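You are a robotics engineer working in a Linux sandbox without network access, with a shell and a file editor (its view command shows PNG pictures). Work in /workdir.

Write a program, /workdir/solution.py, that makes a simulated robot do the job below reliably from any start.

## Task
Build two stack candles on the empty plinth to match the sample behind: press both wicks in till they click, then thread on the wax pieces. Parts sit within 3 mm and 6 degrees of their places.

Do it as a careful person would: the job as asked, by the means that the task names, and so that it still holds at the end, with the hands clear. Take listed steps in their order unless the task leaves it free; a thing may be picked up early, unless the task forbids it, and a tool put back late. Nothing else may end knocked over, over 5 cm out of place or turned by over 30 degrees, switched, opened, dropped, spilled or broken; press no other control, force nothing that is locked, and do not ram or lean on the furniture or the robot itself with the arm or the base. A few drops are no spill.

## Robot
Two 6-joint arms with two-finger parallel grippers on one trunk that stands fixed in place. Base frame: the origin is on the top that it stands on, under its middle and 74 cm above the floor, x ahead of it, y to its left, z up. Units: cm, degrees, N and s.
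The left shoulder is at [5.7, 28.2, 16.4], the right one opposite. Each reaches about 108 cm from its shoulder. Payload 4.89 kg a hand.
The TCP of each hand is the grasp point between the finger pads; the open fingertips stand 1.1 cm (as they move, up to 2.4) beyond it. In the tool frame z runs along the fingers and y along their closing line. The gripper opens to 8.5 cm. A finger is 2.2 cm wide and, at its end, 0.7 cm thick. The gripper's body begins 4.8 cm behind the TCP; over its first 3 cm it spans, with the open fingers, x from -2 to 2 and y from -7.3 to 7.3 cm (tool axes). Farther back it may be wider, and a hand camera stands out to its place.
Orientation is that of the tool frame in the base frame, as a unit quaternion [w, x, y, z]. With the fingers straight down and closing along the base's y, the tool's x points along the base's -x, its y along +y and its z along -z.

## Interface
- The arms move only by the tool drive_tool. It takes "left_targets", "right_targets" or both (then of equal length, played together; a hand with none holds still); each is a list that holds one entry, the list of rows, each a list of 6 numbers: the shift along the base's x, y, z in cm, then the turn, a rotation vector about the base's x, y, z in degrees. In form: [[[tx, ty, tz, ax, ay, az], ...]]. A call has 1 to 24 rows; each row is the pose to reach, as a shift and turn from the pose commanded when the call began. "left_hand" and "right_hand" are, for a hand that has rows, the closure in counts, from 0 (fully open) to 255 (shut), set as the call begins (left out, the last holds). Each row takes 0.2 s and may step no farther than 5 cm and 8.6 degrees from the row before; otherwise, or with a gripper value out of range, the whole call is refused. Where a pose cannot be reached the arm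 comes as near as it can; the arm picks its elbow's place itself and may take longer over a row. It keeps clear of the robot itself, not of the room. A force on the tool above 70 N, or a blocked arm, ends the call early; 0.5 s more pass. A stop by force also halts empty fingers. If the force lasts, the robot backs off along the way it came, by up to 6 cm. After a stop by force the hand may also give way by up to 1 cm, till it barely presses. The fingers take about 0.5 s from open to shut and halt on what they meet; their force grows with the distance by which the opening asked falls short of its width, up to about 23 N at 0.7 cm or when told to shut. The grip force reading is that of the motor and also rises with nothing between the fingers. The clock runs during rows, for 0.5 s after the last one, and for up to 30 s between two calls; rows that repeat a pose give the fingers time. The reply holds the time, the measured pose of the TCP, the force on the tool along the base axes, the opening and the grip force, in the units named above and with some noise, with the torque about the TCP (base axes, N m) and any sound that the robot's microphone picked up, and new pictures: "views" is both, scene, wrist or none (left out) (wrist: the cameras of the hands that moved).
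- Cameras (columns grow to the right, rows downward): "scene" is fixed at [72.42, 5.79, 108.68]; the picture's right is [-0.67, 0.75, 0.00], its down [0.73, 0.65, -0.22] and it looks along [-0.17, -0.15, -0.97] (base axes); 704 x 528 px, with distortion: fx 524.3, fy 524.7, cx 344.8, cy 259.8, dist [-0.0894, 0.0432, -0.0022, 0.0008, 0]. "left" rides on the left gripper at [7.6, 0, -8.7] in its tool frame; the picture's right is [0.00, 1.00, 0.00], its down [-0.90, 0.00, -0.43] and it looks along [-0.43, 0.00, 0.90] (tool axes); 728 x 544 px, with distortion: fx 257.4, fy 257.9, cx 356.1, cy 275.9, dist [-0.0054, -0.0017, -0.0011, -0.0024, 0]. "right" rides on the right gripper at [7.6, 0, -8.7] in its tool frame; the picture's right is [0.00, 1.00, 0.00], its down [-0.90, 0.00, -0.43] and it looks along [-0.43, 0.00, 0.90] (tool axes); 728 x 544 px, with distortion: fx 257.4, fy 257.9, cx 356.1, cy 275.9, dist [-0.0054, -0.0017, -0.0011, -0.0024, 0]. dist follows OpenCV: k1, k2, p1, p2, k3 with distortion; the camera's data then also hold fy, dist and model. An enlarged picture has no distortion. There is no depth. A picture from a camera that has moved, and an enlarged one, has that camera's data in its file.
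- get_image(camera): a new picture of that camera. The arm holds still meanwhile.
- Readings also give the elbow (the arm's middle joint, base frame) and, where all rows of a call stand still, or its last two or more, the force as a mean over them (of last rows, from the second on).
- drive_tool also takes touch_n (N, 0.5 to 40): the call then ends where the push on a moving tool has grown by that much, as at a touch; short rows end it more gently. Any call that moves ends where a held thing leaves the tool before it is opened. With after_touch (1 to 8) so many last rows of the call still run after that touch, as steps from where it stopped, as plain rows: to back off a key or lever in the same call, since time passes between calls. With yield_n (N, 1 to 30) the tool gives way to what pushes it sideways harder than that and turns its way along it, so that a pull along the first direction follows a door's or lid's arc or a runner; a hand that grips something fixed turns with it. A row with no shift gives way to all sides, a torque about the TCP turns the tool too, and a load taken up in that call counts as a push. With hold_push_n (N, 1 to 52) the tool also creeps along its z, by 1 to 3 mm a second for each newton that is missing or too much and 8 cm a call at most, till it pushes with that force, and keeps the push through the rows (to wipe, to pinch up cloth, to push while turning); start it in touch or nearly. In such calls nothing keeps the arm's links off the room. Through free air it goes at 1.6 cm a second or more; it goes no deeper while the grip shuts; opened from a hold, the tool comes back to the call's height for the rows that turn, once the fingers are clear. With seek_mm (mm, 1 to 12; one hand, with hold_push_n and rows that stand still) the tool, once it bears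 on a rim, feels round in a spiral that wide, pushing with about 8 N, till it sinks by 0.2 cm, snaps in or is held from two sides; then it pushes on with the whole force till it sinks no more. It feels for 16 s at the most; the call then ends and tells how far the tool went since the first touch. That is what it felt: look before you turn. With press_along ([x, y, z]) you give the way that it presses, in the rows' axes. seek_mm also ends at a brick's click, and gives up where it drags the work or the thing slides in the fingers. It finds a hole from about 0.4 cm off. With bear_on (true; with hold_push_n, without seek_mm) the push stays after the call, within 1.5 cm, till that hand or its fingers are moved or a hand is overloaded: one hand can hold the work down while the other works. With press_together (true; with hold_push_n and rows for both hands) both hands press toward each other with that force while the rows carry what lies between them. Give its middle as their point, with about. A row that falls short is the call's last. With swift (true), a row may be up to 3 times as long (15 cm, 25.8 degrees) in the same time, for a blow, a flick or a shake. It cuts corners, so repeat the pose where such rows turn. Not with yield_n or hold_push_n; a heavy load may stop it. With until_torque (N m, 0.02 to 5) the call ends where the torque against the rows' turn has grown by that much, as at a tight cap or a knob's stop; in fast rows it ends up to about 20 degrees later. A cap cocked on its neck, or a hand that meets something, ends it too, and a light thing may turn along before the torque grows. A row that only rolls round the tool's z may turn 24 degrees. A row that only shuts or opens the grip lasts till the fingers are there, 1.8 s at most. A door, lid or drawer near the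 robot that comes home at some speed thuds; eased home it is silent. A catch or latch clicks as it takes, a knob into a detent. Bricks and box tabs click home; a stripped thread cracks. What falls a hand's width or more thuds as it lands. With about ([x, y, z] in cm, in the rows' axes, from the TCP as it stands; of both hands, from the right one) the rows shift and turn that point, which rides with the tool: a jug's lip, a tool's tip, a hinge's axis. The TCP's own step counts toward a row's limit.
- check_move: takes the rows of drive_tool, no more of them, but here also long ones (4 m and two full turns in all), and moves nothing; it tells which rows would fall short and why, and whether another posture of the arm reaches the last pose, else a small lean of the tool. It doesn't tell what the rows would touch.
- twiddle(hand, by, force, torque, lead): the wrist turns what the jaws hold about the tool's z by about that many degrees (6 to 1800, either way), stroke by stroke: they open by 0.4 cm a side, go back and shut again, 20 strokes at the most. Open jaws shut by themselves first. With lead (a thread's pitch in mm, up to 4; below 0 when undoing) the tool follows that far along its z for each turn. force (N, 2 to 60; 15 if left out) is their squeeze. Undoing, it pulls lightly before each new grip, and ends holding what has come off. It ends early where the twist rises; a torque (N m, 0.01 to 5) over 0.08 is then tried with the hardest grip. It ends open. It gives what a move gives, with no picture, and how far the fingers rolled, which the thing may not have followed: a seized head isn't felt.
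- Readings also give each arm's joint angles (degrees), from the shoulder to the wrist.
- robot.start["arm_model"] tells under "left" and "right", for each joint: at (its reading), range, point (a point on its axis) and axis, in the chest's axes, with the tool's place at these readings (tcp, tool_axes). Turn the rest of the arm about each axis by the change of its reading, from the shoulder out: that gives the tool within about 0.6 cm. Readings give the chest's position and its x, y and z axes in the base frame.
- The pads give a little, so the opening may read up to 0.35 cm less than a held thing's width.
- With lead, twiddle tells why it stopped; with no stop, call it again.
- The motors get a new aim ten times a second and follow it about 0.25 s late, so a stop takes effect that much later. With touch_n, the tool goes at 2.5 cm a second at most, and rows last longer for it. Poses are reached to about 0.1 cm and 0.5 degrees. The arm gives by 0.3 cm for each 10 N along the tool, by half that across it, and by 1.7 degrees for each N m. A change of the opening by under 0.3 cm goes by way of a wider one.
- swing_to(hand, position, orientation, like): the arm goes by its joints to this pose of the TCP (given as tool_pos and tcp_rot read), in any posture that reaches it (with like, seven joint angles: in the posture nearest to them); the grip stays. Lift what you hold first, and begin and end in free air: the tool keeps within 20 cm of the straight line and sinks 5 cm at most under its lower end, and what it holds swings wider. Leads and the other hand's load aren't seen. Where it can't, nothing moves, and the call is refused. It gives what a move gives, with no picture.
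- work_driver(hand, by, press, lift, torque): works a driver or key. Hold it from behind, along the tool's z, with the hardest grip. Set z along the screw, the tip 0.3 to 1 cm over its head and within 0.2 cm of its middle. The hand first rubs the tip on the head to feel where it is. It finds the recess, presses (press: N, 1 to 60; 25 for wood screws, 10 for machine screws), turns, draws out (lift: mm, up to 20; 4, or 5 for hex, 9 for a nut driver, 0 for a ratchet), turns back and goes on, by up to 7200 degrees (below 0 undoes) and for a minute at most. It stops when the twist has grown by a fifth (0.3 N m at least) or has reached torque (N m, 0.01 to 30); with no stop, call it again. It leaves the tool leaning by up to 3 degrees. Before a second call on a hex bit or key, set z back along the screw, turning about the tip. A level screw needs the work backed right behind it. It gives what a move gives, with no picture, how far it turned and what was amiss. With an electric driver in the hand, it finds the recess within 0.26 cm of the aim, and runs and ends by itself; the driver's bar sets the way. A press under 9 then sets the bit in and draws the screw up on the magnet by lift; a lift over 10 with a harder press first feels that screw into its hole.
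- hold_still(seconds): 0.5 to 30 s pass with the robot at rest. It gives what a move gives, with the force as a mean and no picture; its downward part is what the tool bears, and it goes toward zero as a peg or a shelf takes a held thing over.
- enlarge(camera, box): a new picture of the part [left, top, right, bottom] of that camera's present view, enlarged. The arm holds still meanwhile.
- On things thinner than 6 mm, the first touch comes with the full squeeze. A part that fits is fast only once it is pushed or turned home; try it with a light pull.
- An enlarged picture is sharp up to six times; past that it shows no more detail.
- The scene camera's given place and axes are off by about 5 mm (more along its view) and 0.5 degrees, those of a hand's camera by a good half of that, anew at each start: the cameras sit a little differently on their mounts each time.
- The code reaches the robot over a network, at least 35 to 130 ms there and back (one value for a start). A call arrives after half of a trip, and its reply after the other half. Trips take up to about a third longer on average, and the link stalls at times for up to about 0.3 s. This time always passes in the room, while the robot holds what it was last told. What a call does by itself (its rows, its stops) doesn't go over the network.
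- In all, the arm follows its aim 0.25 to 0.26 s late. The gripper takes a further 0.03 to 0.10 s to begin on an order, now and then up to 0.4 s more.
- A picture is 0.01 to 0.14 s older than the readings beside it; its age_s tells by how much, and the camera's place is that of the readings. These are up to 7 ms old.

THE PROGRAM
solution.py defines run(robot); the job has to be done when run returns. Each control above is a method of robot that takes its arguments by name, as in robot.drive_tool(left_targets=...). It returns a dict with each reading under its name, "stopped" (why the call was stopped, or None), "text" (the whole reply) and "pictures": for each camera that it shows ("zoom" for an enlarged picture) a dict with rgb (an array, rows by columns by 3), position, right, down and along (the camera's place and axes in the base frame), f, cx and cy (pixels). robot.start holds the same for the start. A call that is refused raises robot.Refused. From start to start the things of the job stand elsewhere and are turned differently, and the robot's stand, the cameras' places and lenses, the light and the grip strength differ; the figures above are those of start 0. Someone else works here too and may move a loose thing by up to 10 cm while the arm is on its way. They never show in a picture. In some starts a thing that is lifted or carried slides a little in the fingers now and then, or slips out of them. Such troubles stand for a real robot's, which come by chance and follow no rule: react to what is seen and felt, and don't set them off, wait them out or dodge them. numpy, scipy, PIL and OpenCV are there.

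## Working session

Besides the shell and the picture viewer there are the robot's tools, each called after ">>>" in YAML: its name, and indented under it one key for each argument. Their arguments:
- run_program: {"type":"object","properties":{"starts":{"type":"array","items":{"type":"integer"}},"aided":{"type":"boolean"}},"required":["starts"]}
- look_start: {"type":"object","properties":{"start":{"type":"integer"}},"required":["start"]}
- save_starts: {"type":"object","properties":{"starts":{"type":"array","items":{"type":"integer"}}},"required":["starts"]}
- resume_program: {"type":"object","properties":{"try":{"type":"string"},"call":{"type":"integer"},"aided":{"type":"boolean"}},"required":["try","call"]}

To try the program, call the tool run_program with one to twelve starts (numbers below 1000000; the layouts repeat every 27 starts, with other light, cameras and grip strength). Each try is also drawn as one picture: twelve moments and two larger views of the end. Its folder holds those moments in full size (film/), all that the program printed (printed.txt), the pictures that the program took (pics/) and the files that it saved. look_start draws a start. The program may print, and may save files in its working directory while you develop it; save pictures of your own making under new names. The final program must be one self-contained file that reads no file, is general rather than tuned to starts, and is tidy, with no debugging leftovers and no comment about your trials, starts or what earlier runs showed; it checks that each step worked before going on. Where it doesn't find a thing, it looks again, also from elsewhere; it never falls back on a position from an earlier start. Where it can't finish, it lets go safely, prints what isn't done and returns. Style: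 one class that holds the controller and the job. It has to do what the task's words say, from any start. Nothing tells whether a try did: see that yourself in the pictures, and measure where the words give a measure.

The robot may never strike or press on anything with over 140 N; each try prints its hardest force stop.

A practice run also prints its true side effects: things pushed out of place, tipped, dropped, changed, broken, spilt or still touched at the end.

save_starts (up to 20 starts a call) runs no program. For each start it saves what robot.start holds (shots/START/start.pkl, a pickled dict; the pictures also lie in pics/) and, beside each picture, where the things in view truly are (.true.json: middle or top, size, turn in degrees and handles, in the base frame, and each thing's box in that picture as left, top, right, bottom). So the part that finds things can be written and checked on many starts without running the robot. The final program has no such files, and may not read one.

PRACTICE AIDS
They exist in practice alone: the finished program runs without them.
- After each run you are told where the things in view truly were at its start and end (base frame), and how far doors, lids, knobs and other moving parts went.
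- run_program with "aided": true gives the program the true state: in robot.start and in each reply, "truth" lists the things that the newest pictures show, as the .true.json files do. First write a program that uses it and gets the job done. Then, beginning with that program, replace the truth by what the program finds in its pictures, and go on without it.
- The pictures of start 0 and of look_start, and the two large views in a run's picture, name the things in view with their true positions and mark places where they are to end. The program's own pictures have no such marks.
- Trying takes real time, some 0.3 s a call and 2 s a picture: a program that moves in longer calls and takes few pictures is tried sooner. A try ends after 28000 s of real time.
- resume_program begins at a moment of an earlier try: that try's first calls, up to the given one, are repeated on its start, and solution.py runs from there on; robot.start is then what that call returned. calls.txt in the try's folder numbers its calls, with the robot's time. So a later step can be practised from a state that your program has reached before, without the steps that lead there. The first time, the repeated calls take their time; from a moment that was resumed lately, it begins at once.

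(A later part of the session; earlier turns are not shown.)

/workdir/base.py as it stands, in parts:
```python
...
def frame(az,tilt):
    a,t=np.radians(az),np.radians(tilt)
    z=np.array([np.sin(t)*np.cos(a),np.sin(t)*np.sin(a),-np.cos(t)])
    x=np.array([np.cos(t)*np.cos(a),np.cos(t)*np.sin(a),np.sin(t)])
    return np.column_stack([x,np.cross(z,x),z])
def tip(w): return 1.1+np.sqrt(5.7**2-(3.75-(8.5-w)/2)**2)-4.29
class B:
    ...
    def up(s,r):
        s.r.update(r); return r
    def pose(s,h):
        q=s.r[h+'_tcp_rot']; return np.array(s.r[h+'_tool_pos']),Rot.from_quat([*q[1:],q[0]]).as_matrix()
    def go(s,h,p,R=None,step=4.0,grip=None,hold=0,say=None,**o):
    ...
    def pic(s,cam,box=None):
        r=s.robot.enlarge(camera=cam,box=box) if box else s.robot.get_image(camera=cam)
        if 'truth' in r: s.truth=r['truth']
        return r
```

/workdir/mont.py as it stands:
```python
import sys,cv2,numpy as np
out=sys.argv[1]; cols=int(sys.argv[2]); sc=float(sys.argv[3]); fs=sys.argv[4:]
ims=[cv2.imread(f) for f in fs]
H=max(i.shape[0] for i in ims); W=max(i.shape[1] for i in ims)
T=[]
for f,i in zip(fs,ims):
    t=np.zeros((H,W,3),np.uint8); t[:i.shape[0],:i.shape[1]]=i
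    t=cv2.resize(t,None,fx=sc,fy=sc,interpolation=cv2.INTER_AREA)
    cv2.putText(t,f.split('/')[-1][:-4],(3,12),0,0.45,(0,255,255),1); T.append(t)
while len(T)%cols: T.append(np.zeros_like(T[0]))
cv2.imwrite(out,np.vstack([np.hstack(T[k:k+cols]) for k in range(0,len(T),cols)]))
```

```bash
cd /workdir; head -42 runs/008_start0/printed.txt | cut -c1-200; cd runs/008_start0/pics;  python3 /workdir/mont.py /workdir/pics/a.png 4 0.66 *_zoom.png; tail -22 ../calls.txt
```

```text
zero 3.0 [ 45.95 -10.04  32.19] [ 0.2 -0.1 -0.1]
zero 3.8 [ 45.95 -10.03  32.19] [ 0.2 -0.1 -0.1]
zero 4.6 [ 45.95 -10.03  32.19] [ 0.2 -0.1 -0.1]
x+.02 5.4 [ 45.95 -10.03  32.19] [ 0.2 -0.1 -0.1]
x+.02 6.2 [ 46.01 -10.    32.2 ] [ 0.2 -0.1 -0.1]
x+.02 7.0 [ 46.01 -10.    32.2 ] [ 0.2 -0.1 -0.1]
x+.02 7.8 [ 46.01 -10.    32.2 ] [ 0.2 -0.1 -0.1]
x+.02 8.5 [ 46.05 -10.05  32.25] [ 0.2 -0.1 -0.1]
y+.05 9.3 [ 46.04 -10.02  32.24] [ 0.2 -0.1 -0.1]
y+.05 10.1 [46.05 -9.88 32.22] [ 0.2 -0.1 -0.1]
y+.05 10.9 [46.05 -9.88 32.22] [ 0.2 -0.1 -0.1]
y+.05 11.7 [46.05 -9.88 32.22] [ 0.2 -0.1 -0.1]
y+.05 12.5 [46.07 -9.73 32.24] [ 0.2 -0.1 -0.1]
z-1 13.3 [46.06 -9.72 31.25] [ 0.2  0.1 -0.1]
z-1 14.1 [46.08 -9.74 30.29] [ 0.2 -0.1 -0.1]
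z-1 14.8 [46.07 -9.75 29.27] [ 0.2 -0.1 -0.1]
z-1 15.7 [46.   -9.82 28.29] [0.2 0.1 0.1]
z-1 16.5 [46.   -9.81 27.21] [0.2 0.1 0.1]
z-1 17.3 [45.98 -9.81 26.18] [0.2 0.1 0.1]
z+1 18.1 [45.99 -9.82 27.23] [ 0.2 -0.1 -0.1]
z+1 18.9 [46.05 -9.79 28.28] [ 0.2 -0.2 -0.1]
z+1 19.7 [46.07 -9.72 29.28] [ 0.2 -0.2 -0.1]
z+1 20.5 [46.08 -9.77 30.22] [ 0.2 -0.2 -0.1]
z+1 21.3 [46.06 -9.78 31.23] [ 0.2 -0.1 -0.1]
z+1 22.1 [46.05 -9.79 32.29] [ 0.2 -0.1 -0.1]
z-1 touch 23.1 [46.06 -9.8  31.22] [ 0.2  0.1 -0.1]
z-1 touch 24.0 [46.05 -9.77 30.22] [ 0.2 -0.1 -0.1]
z-1 touch 25.0 [46.05 -9.79 29.14] [ 0.2 -0.1 -0.1]
z-1 touch 26.0 [46.01 -9.78 28.17] [ 0.2 -0.1 -0.1]
z-1 touch 27.0 [46.04 -9.78 27.16] [ 0.2  0.1 -0.1]
z-1 touch 28.0 [46.05 -9.78 26.27] [ 0.2 -0.1 -0.1]
z+1 hold 29.8 [46.05 -9.8  27.23] [ 0.2 -0.1 -0.1]
z+1 hold 31.6 [46.05 -9.79 28.2 ] [ 0.2 -0.1 -0.1]
z+1 hold 33.4 [46.04 -9.79 29.23] [ 0.2 -0.1 -0.1]
z+1 hold 35.2 [46.07 -9.8  30.25] [ 0.2 -0.1 -0.1]
still [46.07 -9.8  30.25]
still [46.07 -9.8  30.25]
shut t 44.9 pos [ 36.77 -29.99   3.24] err [-0.03 -0.06 -0.  ] rot [0.1 0.2 0. ] F [-0.7, 0.2, -0.4] [0.04, 0.03, -0.01] w 3.82 22.9  [] [-0.04, -0.06, 0.52]
near t 50.4 pos [ 32.91 -10.79   5.32] err [-0.09 -0.03 -0.12] rot [-0.1 -0.2  0. ] F [0.7, 0.0, -0.6] [-0.03, 0.03, -0.03] w 3.74 22.1  [] 
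press t 52.5 pos [ 33.1  -10.76   4.51] err [0.1  0.   0.57] rot [-0.1  0.2 -0.2] F [2.4, 2.2, 0.1] [-0.03, 0.01, -0.03] w 3.74 22.3 stopped in row 7 ['heard: snap'] 
open t 53.8 pos [ 33.03 -10.81   4.47] err [-0.07 -0.05 -0.04] rot [-0.2  0.1  0.4] F [-0.5, -0.2, -0.6] [0.0, -0.01, -0.01] w 6.06 0.0  [] 
up t 55.6 pos [ 32.79 -10.78  27.27] err [-0.01 -0.02  0.07] rot [ 0.4 -0.2 -0.3] F [-0.1, -0.3, -0.3] [-0.03, 0.01, 0.02] w 7.48 0.0  [] 
50 57.0 s drive_tool
51 58.8 s drive_tool
52 59.8 s drive_tool
53 61.2 s drive_tool
54 63.0 s drive_tool
55 64.5 s drive_tool
56 65.5 s drive_tool
57 65.6 s enlarge
58 66.4 s drive_tool
59 67.2 s drive_tool
60 67.9 s drive_tool
61 68.0 s enlarge
62 69.4 s drive_tool
63 69.5 s enlarge
64 70.9 s drive_tool
65 71.0 s enlarge
66 72.4 s drive_tool
67 72.5 s enlarge
68 73.9 s drive_tool
69 74.0 s enlarge
70 75.3 s drive_tool
71 75.4 s enlarge
```

View /workdir/pics/a.png

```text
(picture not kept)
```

```bash
cd /workdir
cat base.py - > solution.py <<'E'
def run(robot):
    b=B(robot); T=robot.start['truth']
    g=lambda n:[t for t in T if t['name']==n]
    pl=g('candle plinth')[0]; ax=np.array([np.cos(np.radians(pl['yaw'])),np.sin(np.radians(pl['yaw'])),0])
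    S=np.array(pl['centre'])-5*ax; S[2]=0
    h='right'; Z=np.array([0,0,1.])
    def tcp(c,w,low,R): return np.array([c[0],c[1],low])-R@np.array([-1.1,0,tip(w)])
    def raw(d,tag,n=1,hold=4,**o):
        rows=[list(map(float,np.array(d)*min(k/n,1)))+[0,0,0] for k in range(1,n+1+hold)]
        r=b.up(robot.drive_tool(right_targets=[rows],**o))
        print(tag,b.pose(h)[0],r.get('right_mean force'),r['right_grip_width'],r.get('heard',''),(r['stopped'] or '')[:10]); return r
    W=np.array([36.1,-29.1,0])
    R=frame(130,50)
    b.go(h,tcp(W,3.8,25,R),R,grip=6.0)
    b.go(h,tcp(W,3.8,3,R),R)
    b.go(h,tcp(W,3.8,0.9,R),R,step=1.5)
    b.go(h,tcp(W,3.8,0.9,R),R,grip=0,hold=3,say='shut')
    b.go(h,tcp(W,3.8,12,R),R)
    R=frame(180,50)
    b.go(h,tcp(S,3.8,12,R),R)
    S1=S+[0.0,0.0,0]
    b.go(h,tcp(S1,3.8,3.6,R),R)
    b.go(h,tcp(S1,3.8,3.1,R),R,say='near')
    r=b.go(h,tcp(S1,3.8,1.6,R),R,say='press',step=0.2,touch_n=12)
    p,_=b.pose(h)
    b.go(h,p,R,grip=6,say='open')
    b.go(h,tcp(S,5.2,25,R),R,say='up',grip=7.5)
    D=np.array(g('green wax disc')[0]['centre']); R=frame(170,50); w=5.2
    r=b.go(h,tcp(D,w,25,R),R,grip=w+2,views='wrist')
    T=r['truth']; D=np.array(g('green wax disc')[0]['centre']); print(D,g('brass footed wick'),g('candle plinth'))
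    b.go(h,tcp(D,w,3,R),R)
    b.go(h,tcp(D,w,0.3,R),R,step=1.5)
    b.go(h,tcp(D,w,0.3,R),R,grip=0,hold=3,say='disc')
    b.go(h,tcp(D,w,23,R),R,say='lift')
    R=frame(180,50)
    b.go(h,tcp(S,w,23,R),R)
    b.go(h,tcp(S,w,20.2,R),R,say='over')
    box=[290,260,412,351]
    b.pic('right',box)
    for k in range(5):
        raw([0,0,-0.4],'down')
    raw([0,0,-0.6],'down'); b.pic('right',box)
    for d,n in (([0,0.05,0],6),([0,-0.05,0],12),([0,0.05,0],6),([0.05,0,0],6),([-0.05,0,0],12),([0.05,0,0],6)):
        for k in range(n): raw(d,str(d))
        r=b.pic('right',box); print([(t['centre'],t['tilt']) for t in r.get('truth',[]) if 'wick' in t['name'] or 'plinth' in t['name'] or t['name']=='green wax disc'])
    raw([0,0,-15],'seat',n=24,hold=0,touch_n=10)
E
```

```text
(no output)
```

>>> run_program:
  starts: [0]
  aided: true

```text
start 0: the program ran to its end; ended at 121 s after 81 calls; force stops 0; side effects: stack green disc is still touched; picture: runs/009_start0/film.png
truly, at the start (base frame, cm): candle plinth middle [32.5, -5.8, 1.0], turned 83.0 degrees; green wax disc middle [37.6, -23.0, 0.8], turned -1.0 degrees; pink wax ball middle [47.0, -5.6, 1.7], turned -9.0 degrees; yellow wax spindle middle [54.5, -19.5, 1.2], turned 60.0 degrees; purple wax drum middle [28.1, -43.8, 1.4], turned -6.0 degrees; orange wax cone middle [51.1, 19.4, 1.4], turned 15.0 degrees; cream wax dome middle [63.4, -19.3, 1.0], turned 113.0 degrees; orange wax drum middle [53.8, -10.3, 1.4], turned -155.0 degrees; pink wax spindle middle [49.3, -44.4, 1.2], turned -61.0 degrees; blue wax disc middle [45.9, 32.5, 0.8], turned -121.0 degrees; green wax cone middle [60.2, -35.5, 1.4], turned -108.0 degrees; yellow wax ball middle [44.9, -18.6, 1.7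], turned -138.0 degrees; purple wax dome middle [32.4, 19.6, 1.0], turned 118.0 degrees; brass footed wick middle [36.1, -29.1, 9.1], turned 89.0 degrees; brass footed wick middle [23.8, 10.9, 9.1], turned 50.0 degrees
truly, at the end (base frame, cm): candle plinth middle [32.5, -5.7, 1.0], turned 83.0 degrees; green wax disc middle [31.8, -10.8, 3.7], turned 7.0 degrees; pink wax ball middle [47.0, -5.6, 1.7], turned -9.0 degrees; yellow wax spindle middle [54.5, -19.5, 1.2], turned 60.0 degrees; orange wax cone middle [51.1, 19.4, 1.4], turned 15.0 degrees; cream wax dome middle [63.4, -19.3, 1.0], turned 113.0 degrees; orange wax drum middle [53.8, -10.3, 1.4], turned -155.0 degrees; pink wax spindle middle [49.3, -44.4, 1.2], turned -61.0 degrees; blue wax disc middle [45.9, 32.5, 0.8], turned -121.0 degrees; green wax cone middle [60.2, -35.5, 1.4], turned -108.0 degrees; purple wax dome middle [32.4, 19.6, 1.0], turned 118.0 degrees; brass footed wick middle [31.9, -10.7, 10.3], turned 139.0 degrees; brass footed wick middle [23.8, 10.9, 9.1], turned 50.0 degrees; finished sample middle [14.7, -8.3, 12.2], turned 72.0 degrees
[0.1, 0.26, -0.2] 5.38  
[([32.5, -5.7, 1.0], 0), ([31.9, -11.0, 18.2], 0), ([31.9, -10.8, 10.3], 1), ([23.8, 10.9, 9.1], 0)]
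[0, 0.05, 0] [ 32.92 -11.04  19.78] [-0.09, -0.23, -0.28] 5.38  
[0, 0.05, 0] [ 32.86 -10.96  19.77] [0.01, 0.17, -0.28] 5.38  
[0, 0.05, 0] [ 32.86 -10.96  19.77] [0.16, -0.23, -0.63] 5.38  
[0, 0.05, 0] [ 32.87 -10.79  19.85] [0.27, 0.16, -0.49] 5.38  
[0, 0.05, 0] [ 32.87 -10.79  19.85] [0.11, 0.39, -0.43] 5.38  
[0, 0.05, 0] [ 32.95 -10.76  19.85] [0.15, -0.21, -0.14] 5.38  
[([32.5, -5.7, 1.0], 0), ([32.0, -10.8, 18.2], 0), ([31.9, -10.7, 10.3], 0), ([23.8, 10.9, 9.1], 0)]
[0.05, 0, 0] [ 32.95 -10.76  19.85] [0.06, 0.07, -0.54] 5.38  
[0.05, 0, 0] [ 32.95 -10.76  19.85] [0.25, -0.11, -0.61] 5.38  
[0.05, 0, 0] [ 33.01 -10.67  19.84] [0.03, -0.18, -0.06] 5.38  
[0.05, 0, 0] [ 33.1  -10.75  19.83] [0.23, 0.13, -0.17] 5.38  
[0.05, 0, 0] [ 33.1  -10.75  19.83] [-0.01, -0.07, -0.38] 5.38  
[0.05, 0, 0] [ 33.23 -10.77  19.79] [0.28, -0.03, -0.34] 5.38  
[([32.5, -5.7, 1.0], 0), ([32.2, -10.8, 18.2], 0), ([32.0, -10.8, 10.3], 1), ([23.8, 10.9, 9.1], 0)]
[-0.05, 0, 0] [ 33.23 -10.77  19.79] [-0.35, 0.07, -0.45] 5.38  
[-0.05, 0, 0] [ 33.09 -10.75  19.81] [-0.21, -0.42, -0.42] 5.38  
[-0.05, 0, 0] [ 33.09 -10.75  19.81] [-0.41, 0.04, -0.29] 5.38  
[-0.05, 0, 0] [ 33.03 -10.67  19.79] [-0.04, 0.01, -0.14] 5.38  
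[-0.05, 0, 0] [ 32.94 -10.74  19.89] [-0.11, 0.22, -0.23] 5.38  
[-0.05, 0, 0] [ 32.94 -10.74  19.89] [0.06, 0.0, -0.2] 5.38  
[-0.05, 0, 0] [ 32.86 -10.76  19.84] [-0.2, 0.12, -0.33] 5.38  
[-0.05, 0, 0] [ 32.86 -10.76  19.84] [0.1, -0.26, -0.17] 5.38  
[-0.05, 0, 0] [ 32.72 -10.75  19.83] [0.1, -0.08, -0.46] 5.38  
[-0.05, 0, 0] [ 32.72 -10.75  19.83] [0.13, -0.3, -0.63] 5.38  
[-0.05, 0, 0] [ 32.65 -10.67  19.84] [0.18, 0.0, -0.42] 5.38  
[-0.05, 0, 0] [ 32.59 -10.74  19.83] [0.09, -0.19, -0.32] 5.38  
[([32.5, -5.7, 1.0], 0), ([31.6, -10.7, 18.2], 0), ([31.8, -10.7, 10.3], 1), ([23.8, 10.9, 9.1], 0)]
[0.05, 0, 0] [ 32.59 -10.74  19.83] [0.29, -0.13, -0.43] 5.38  
[0.05, 0, 0] [ 32.66 -10.66  19.81] [0.16, 0.14, -0.34] 5.38  
[0.05, 0, 0] [ 32.72 -10.74  19.81] [-0.16, 0.01, -0.03] 5.38  
[0.05, 0, 0] [ 32.73 -10.74  19.81] [0.01, -0.1, -0.43] 5.38  
[0.05, 0, 0] [ 32.8  -10.68  19.78] [0.05, -0.15, -0.11] 5.38  
[0.05, 0, 0] [ 32.8  -10.68  19.78] [0.12, 0.1, -0.3] 5.38  
[([32.5, -5.7, 1.0], 0), ([31.8, -10.7, 18.2], 0), ([31.9, -10.7, 10.3], 0), ([23.8, 10.9, 9.1], 0)]
seat [ 32.87 -10.74   5.31] None 5.34 snap stopped in
```

```bash
cd /workdir; R=$(ls -d runs/* | tail -1); cat $R/printed.txt | cut -c1-170 | head -42; cd $R/pics;  python3 /workdir/mont.py /workdir/pics/a.png 4 0.6 *_zoom.png
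```

```text
shut t 6.8 pos [ 36.82 -29.93   3.2 ] err [ 0.02 -0.   -0.04] rot [-0.3 -0.1 -0. ] F [0.6, 0.5, -0.4] [-0.01, -0.07, 0.02] w 3.76 23.1  [] [-0.03, 0.0, 0.1]
near t 12.2 pos [ 33.04 -10.73   5.44] err [ 0.07  0.03 -0.  ] rot [ 0.1 -0.2 -0.4] F [0.7, 0.5, -1.5] [-0.04, -0.03, 0.02] w 3.76 22.4  [] 
press t 14.6 pos [ 33.09 -10.72   4.4 ] err [0.12 0.04 0.46] rot [-0. -0.  0.] F [0.5, 0.5, 0.2] [0.01, 0.03, -0.01] w 3.81 22.9 stopped in row 8 ['heard: snap'] 
open t 15.6 pos [ 33.01 -10.63   4.38] err [-0.08  0.09 -0.02] rot [-0. -0.  0.] F [0.9, -0.3, 0.3] [0.02, 0.02, 0.0] w 6.0 0.0  [] 
up t 17.4 pos [ 32.8  -10.82  27.3 ] err [ 0.   -0.06  0.1 ] rot [-0.  -0.3 -0.1] F [0.3, 0.6, 0.1] [-0.03, 0.03, -0.02] w 7.53 0.0  [] 
[ 37.6 -23.    0.8] [{'name': 'brass footed wick', 'centre': [31.9, -10.7, 10.3], 'size': [3.8, 3.8, 18.1], 'yaw': 140.0, 'tilt': 0, 'foot_top_z': [1.2, 19.3]}, {'name': 
disc t 23.1 pos [ 38.52 -23.14   2.48] err [ 0.03  0.02 -0.02] rot [ 0.  -0.3  0.1] F [0.7, -0.1, -0.5] [0.01, -0.04, -0.02] w 5.38 22.7  [] [0.22, 0.02, 0.26]
lift t 24.9 pos [ 38.43 -23.23  25.17] err [-0.06 -0.07 -0.03] rot [-0.2  0.  -0.2] F [-0.7, 1.1, 0.3] [-0.02, 0.01, 0.02] w 5.38 22.4  [] 
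over t 27.0 pos [ 32.84 -10.88  22.44] err [ 0.04 -0.12  0.04] rot [-0.   0.2 -0.1] F [0.5, 0.0, -0.8] [-0.01, -0.06, 0.0] w 5.38 22.4  [] 
down [ 32.85 -10.87  22.07] [0.11, 0.06, -0.29] 5.38  
down [ 32.85 -10.77  21.64] [-0.04, -0.03, -0.46] 5.38  
down [ 32.85 -10.77  21.2 ] [-0.04, 0.0, -0.35] 5.38  
down [ 32.92 -10.71  20.86] [-0.13, 0.12, -0.48] 5.38  
down [ 32.92 -10.7   20.42] [-0.01, -0.1, -0.26] 5.38  
down [ 32.92 -10.71  19.86] [-0.08, 0.04, -0.17] 5.38  
[0, 0.05, 0] [ 32.92 -10.71  19.86] [0.14, -0.24, -0.11] 5.38  
[0, 0.05, 0] [ 32.85 -10.62  19.85] [-0.02, 0.21, -0.44] 5.38 pop 
[0, 0.05, 0] [ 32.94 -10.55  19.83] [-0.15, -0.09, -0.39] 5.38  
[0, 0.05, 0] [ 32.94 -10.55  19.83] [-0.01, -0.08, -0.25] 5.38  
[0, 0.05, 0] [ 32.88 -10.49  19.83] [0.07, -0.07, -0.19] 5.38  
[0, 0.05, 0] [ 32.88 -10.49  19.83] [0.09, -0.16, -0.46] 5.38  
[([32.5, -5.7, 1.0], 0), ([31.9, -10.5, 18.2], 0), ([31.9, -10.6, 10.3], 0), ([23.8, 10.9, 9.1], 0)]
[0, -0.05, 0] [ 32.88 -10.49  19.83] [-0.17, -0.03, -0.31] 5.38  
[0, -0.05, 0] [ 32.88 -10.49  19.83] [-0.08, 0.0, -0.52] 5.38  
[0, -0.05, 0] [ 32.92 -10.57  19.8 ] [0.13, -0.18, -0.34] 5.38  
[0, -0.05, 0] [ 32.85 -10.64  19.8 ] [-0.19, 0.03, -0.2] 5.38  
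[0, -0.05, 0] [ 32.85 -10.64  19.81] [-0.02, -0.12, -0.48] 5.38  
[0, -0.05, 0] [ 32.93 -10.7   19.79] [0.0, -0.06, -0.38] 5.38  
[0, -0.05, 0] [ 32.92 -10.7   19.79] [0.0, -0.2, -0.19] 5.38  
[0, -0.05, 0] [ 32.89 -10.81  19.83] [-0.04, 0.06, -0.39] 5.38  
[0, -0.05, 0] [ 32.93 -10.9   19.81] [-0.04, 0.1, -0.39] 5.38  
[0, -0.05, 0] [ 32.93 -10.91  19.81] [0.0, 0.14, -0.27] 5.38  
[0, -0.05, 0] [ 32.88 -10.96  19.79] [-0.05, -0.03, -0.2] 5.38  
[0, -0.05, 0] [ 32.92 -11.04  19.78] [0.1, 0.26, -0.2] 5.38  
[([32.5, -5.7, 1.0], 0), ([31.9, -11.0, 18.2], 0), ([31.9, -10.8, 10.3], 1), ([23.8, 10.9, 9.1], 0)]
[0, 0.05, 0] [ 32.92 -11.04  19.78] [-0.09, -0.23, -0.28] 5.38  
[0, 0.05, 0] [ 32.86 -10.96  19.77] [0.01, 0.17, -0.28] 5.38  
[0, 0.05, 0] [ 32.86 -10.96  19.77] [0.16, -0.23, -0.63] 5.38  
[0, 0.05, 0] [ 32.87 -10.79  19.85] [0.27, 0.16, -0.49] 5.38  
[0, 0.05, 0] [ 32.87 -10.79  19.85] [0.11, 0.39, -0.43] 5.38  
[0, 0.05, 0] [ 32.95 -10.76  19.85] [0.15, -0.21, -0.14] 5.38  
[([32.5, -5.7, 1.0], 0), ([32.0, -10.8, 18.2], 0), ([31.9, -10.7, 10.3], 0), ([23.8, 10.9, 9.1], 0)]
```

View /workdir/pics/a.png

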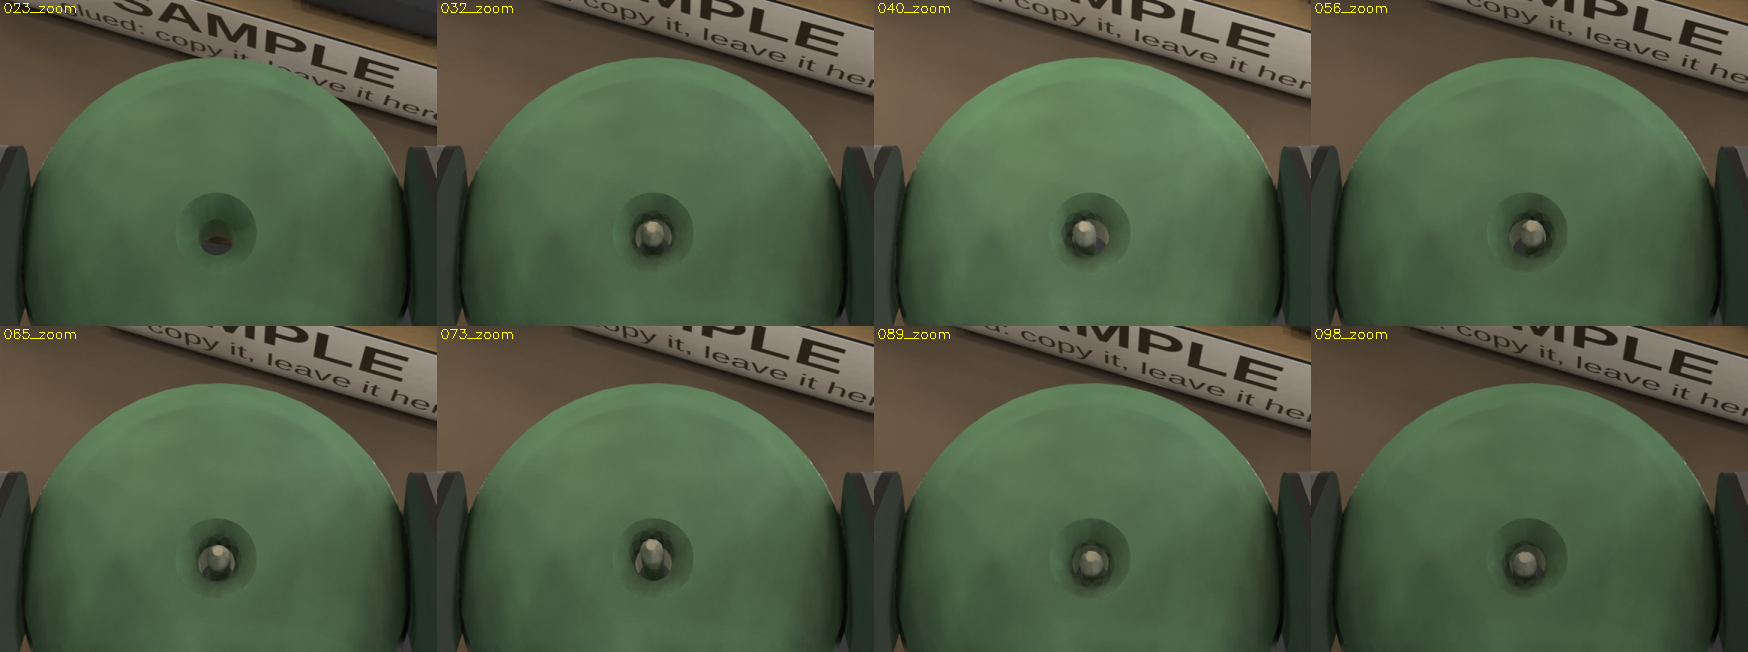

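```bash
cd /workdir
cat > col.py <<'E'
import pickle,json,cv2,numpy as np,collections
D=collections.defaultdict(list); tabs=[]
def proj(p,X):
    d=np.asarray(X,float)-p['position']; c=np.stack([d@p['right'],d@p['down'],d@p['along']],-1)
    K=np.array([[p['f'],0,p['cx']],[0,p['fy'],p['cy']],[0,0,1]])
    return cv2.projectPoints(c.reshape(-1,3),np.zeros(3),np.zeros(3),K,p['dist'])[0].reshape(-1,2)
for s in range(27):
    d=pickle.load(open(f'shots/{s}/start.pkl','rb'))
    for cam in ('left','right'):
        p=d['pictures'][cam]; T=json.load(open(f'shots/{s}/pics/000_{cam}.true.json'))['things']
        im=p['rgb'].astype(float)+4; tb=[]; got=[]
        for t in T:
            if 'box' not in t or 'sample' in t['name']: continue
            c=np.array(t['centre']); r=t['size'][1]/2*0.6; n=t['name'].split()[0]
            if 'wick' in t['name']: c[2]=1.7
            if 'plinth' in t['name']: c[2]=2
            a=np.linspace(0,6.28,24); ring=np.stack([np.cos(a),np.sin(a),0*a],1)
            uv=proj(p,c+ring*r).round().astype(int); uo=proj(p,c*[1,1,0]+ring*7).round().astype(int)
            ok=lambda u:(u[:,0]>=0)&(u[:,0]<728)&(u[:,1]>=0)&(u[:,1]<300)
            if ok(uv).all(): got.append((n,im[uv[:,1],uv[:,0]]))
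            uo=uo[ok(uo)]; tb+=list(im[uo[:,1],uo[:,0]])
        if len(tb)<30: continue
        tab=np.median(tb,0); tabs.append(tab)
        for n,px in got: D[n].append(np.log(px/tab))
        D['table'].append(np.log(np.array(tb)/tab)[::5][:24]) if len(tb)>=120 else 0
tabs=np.log(tabs); print('table raw r-g',np.percentile(tabs[:,0]-tabs[:,1],[0,50,100]).round(2),'b-g',np.percentile(tabs[:,2]-tabs[:,1],[0,50,100]).round(2),np.exp(np.percentile(tabs[:,1],[0,50,100])).round())
for n,v in D.items():
    v=np.concatenate(v); q=lambda x:np.percentile(x,[5,50,95]).round(2)
    print(f'{n:7s}',len(v)//24,'r-g',q(v[:,0]-v[:,1]),'b-g',q(v[:,2]-v[:,1]),'lum',q(v.mean(1)))
E
python3 col.py
cat base.py - > solution.py <<'E'
def run(robot):
    b=B(robot); T=robot.start['truth']; h='left'; out={}
    p,_=b.pose('right'); b.go('right',p+[0,-15,15])
    def shot(tag,c,half):
        v=b.pic(h)['pictures'][h]; d=np.array(c)-v['position']; z=d@v['along']; u=v['cx']+v['f']*(d@v['right'])/z; w=v['cy']+v['f']*(d@v['down'])/z
        s=max(61,half*v['f']/z); out[tag]=b.pic(h,[int(u-s),int(w-s*.75),int(u+s),int(w+s*.75)])['pictures']['zoom']
    b.go(h,[66,30,30],frame(180,60))
    b.go(h,[42,8,27],frame(188,85))
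    for y,n in ((-2.5,'A'),(7.3,'B')):
        for z in (19.5,11.5):
            zz=z+(0 if z>15 else 4.5)
            b.go(h,[41,y+2,zz-5],frame(188,100)) if False else b.go(h,[43,y+2,max(zz-2,21)],frame(188,88))
            shot(n+str(z),[27.4,y,z],6)
    b.go(h,[42,10,32],frame(180,60))
    for n,c in (('post',[0,0,10]),): shot(n,c,20)
    b.go(h,[62,25,32],frame(270,80)); b.go('right',[60,-10,40],frame(270,0)); shot('grip',[60,-10,48],14)
    pickle.dump(out,open('z.pkl','wb'))
E
```

```text
table raw r-g [0.09 0.15 0.28] b-g [-0.31 -0.21 -0.15] [ 76.  91. 115.]
pink    61 r-g [0.29 0.33 0.38] b-g [0.26 0.31 0.35] lum [-0.11  0.26  0.38]
orange  63 r-g [0.29 0.34 0.41] b-g [-0.52 -0.37 -0.26] lum [-0.51  0.01  0.18]
cream   35 r-g [-0.13 -0.11 -0.09] b-g [0.04 0.09 0.13] lum [0.19 0.5  0.64]
blue    28 r-g [-0.46 -0.44 -0.41] b-g [0.47 0.49 0.52] lum [0.16 0.23 0.31]
green   58 r-g [-0.47 -0.45 -0.4 ] b-g [-0.14 -0.08 -0.05] lum [-0.24  0.08  0.2 ]
yellow  71 r-g [-0.    0.02  0.06] b-g [-0.73 -0.61 -0.52] lum [-0.15  0.21  0.32]
table   47 r-g [-0.15  0.    0.03] b-g [-0.04  0.    0.21] lum [-0.44  0.    0.14]
purple  57 r-g [0.04 0.06 0.11] b-g [0.56 0.62 0.66] lum [-0.27  0.13  0.26]
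brass   35 r-g [-0.    0.11  0.16] b-g [-0.85 -0.73 -0.03] lum [-0.36 -0.06  0.22]
candle  10 r-g [-0.18 -0.16 -0.14] b-g [0.21 0.23 0.29] lum [-0.6  -0.46 -0.4 ]
```

>>> run_program:
  starts: [19]
  aided: true

```text
start 19: the program crashed; ended at 20 s after 22 calls; force stops 0; side effects: none; picture: runs/010_start19/film.png
truly, at the start (base frame, cm): candle plinth middle [37.4, 4.4, 1.0], turned 99.0 degrees; green wax disc middle [52.3, 15.1, 0.8], turned -128.0 degrees; pink wax ball middle [29.5, 48.5, 1.7], turned -138.0 degrees; yellow wax spindle middle [58.1, 1.1, 1.2], turned 65.0 degrees; purple wax drum middle [51.2, -9.2, 1.4], turned -98.0 degrees; orange wax cone middle [54.4, 31.2, 1.4], turned 137.0 degrees; cream wax dome middle [41.0, -30.8, 1.0], turned 59.0 degrees; orange wax drum middle [37.9, 21.5, 1.4], turned 20.0 degrees; pink wax spindle middle [34.0, -19.2, 1.2], turned -10.0 degrees; blue wax disc middle [40.1, 33.0, 0.8], turned 11.0 degrees; green wax cone middle [43.9, 5.8, 1.4], turned -46.0 degrees; yellow wax ball middle [51.9, -29.0, 1.7], turned 113.0 degrees; purple wax dome middle [25.5, 26.1, 1.0], turned -126.0 degrees; brass footed wick middle [46.4, -5.2, 9.1], turned 93.0 degrees; brass footed wick middle [31.7, 28.4, 9.1], turned 75.0 degrees; finished sample middle [27.4, 2.4, 12.2], turned 98.0 degrees
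truly, at the end (base frame, cm): candle plinth middle [37.4, 4.4, 1.0], turned 99.0 degrees; green wax disc middle [52.3, 15.1, 0.8], turned -128.0 degrees; pink wax ball middle [29.5, 48.5, 1.7], turned -138.0 degrees; yellow wax spindle middle [58.1, 1.1, 1.2], turned 65.0 degrees; purple wax drum middle [51.2, -9.2, 1.4], turned -98.0 degrees; orange wax cone middle [54.4, 31.2, 1.4], turned 137.0 degrees; cream wax dome middle [41.0, -30.8, 1.0], turned 59.0 degrees; orange wax drum middle [37.9, 21.5, 1.4], turned 20.0 degrees; pink wax spindle middle [34.0, -19.2, 1.2], turned -10.0 degrees; blue wax disc middle [40.1, 33.0, 0.8], turned 11.0 degrees; green wax cone middle [43.9, 5.8, 1.4], turned -46.0 degrees; yellow wax ball middle [51.9, -29.0, 1.7], turned 113.0 degrees; purple wax dome middle [25.5, 26.1, 1.0], turned -126.0 degrees; brass footed wick middle [46.4, -5.2, 9.1], turned 93.0 degrees; brass footed wick middle [31.7, 28.4, 9.1], turned 75.0 degrees
Traceback (most recent call last):
  File "solution.py", line 48, in run
    b.go(h,[62,25,32],frame(270,80)); b.go('right',[60,-10,40],frame(270,0)); shot('grip',[60,-10,48],14)
                                                                              ~~~~^^^^^^^^^^^^^^^^^^^^^^^
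  File "solution.py", line 38, in shot
    s=max(61,half*v['f']/z); out[tag]=b.pic(h,[int(u-s),int(w-s*.75),int(u+s),int(w+s*.75)])['pictures']['zoom']
                                      ~~~~~^^^^^^^^^^^^^^^^^^^^^^^^^^^^^^^^^^^^^^^^^^^^^^^^^
  File "solution.py", line 30, in pic
    r=s.robot.enlarge(camera=cam,box=box) if box else s.robot.get_image(camera=cam)
      ~~~~~~~~~~~~~~~^^^^^^^^^^^^^^^^^^^^
Refused: -63 is not a number from 0 to 544
```

```bash
cd /workdir; R=$(ls -d runs/* | tail -1); echo $R; cd $R/pics;  python3 /workdir/mont.py /workdir/pics/a.png 3 0.9 *_zoom.png
```

```text
runs/010_start19
```

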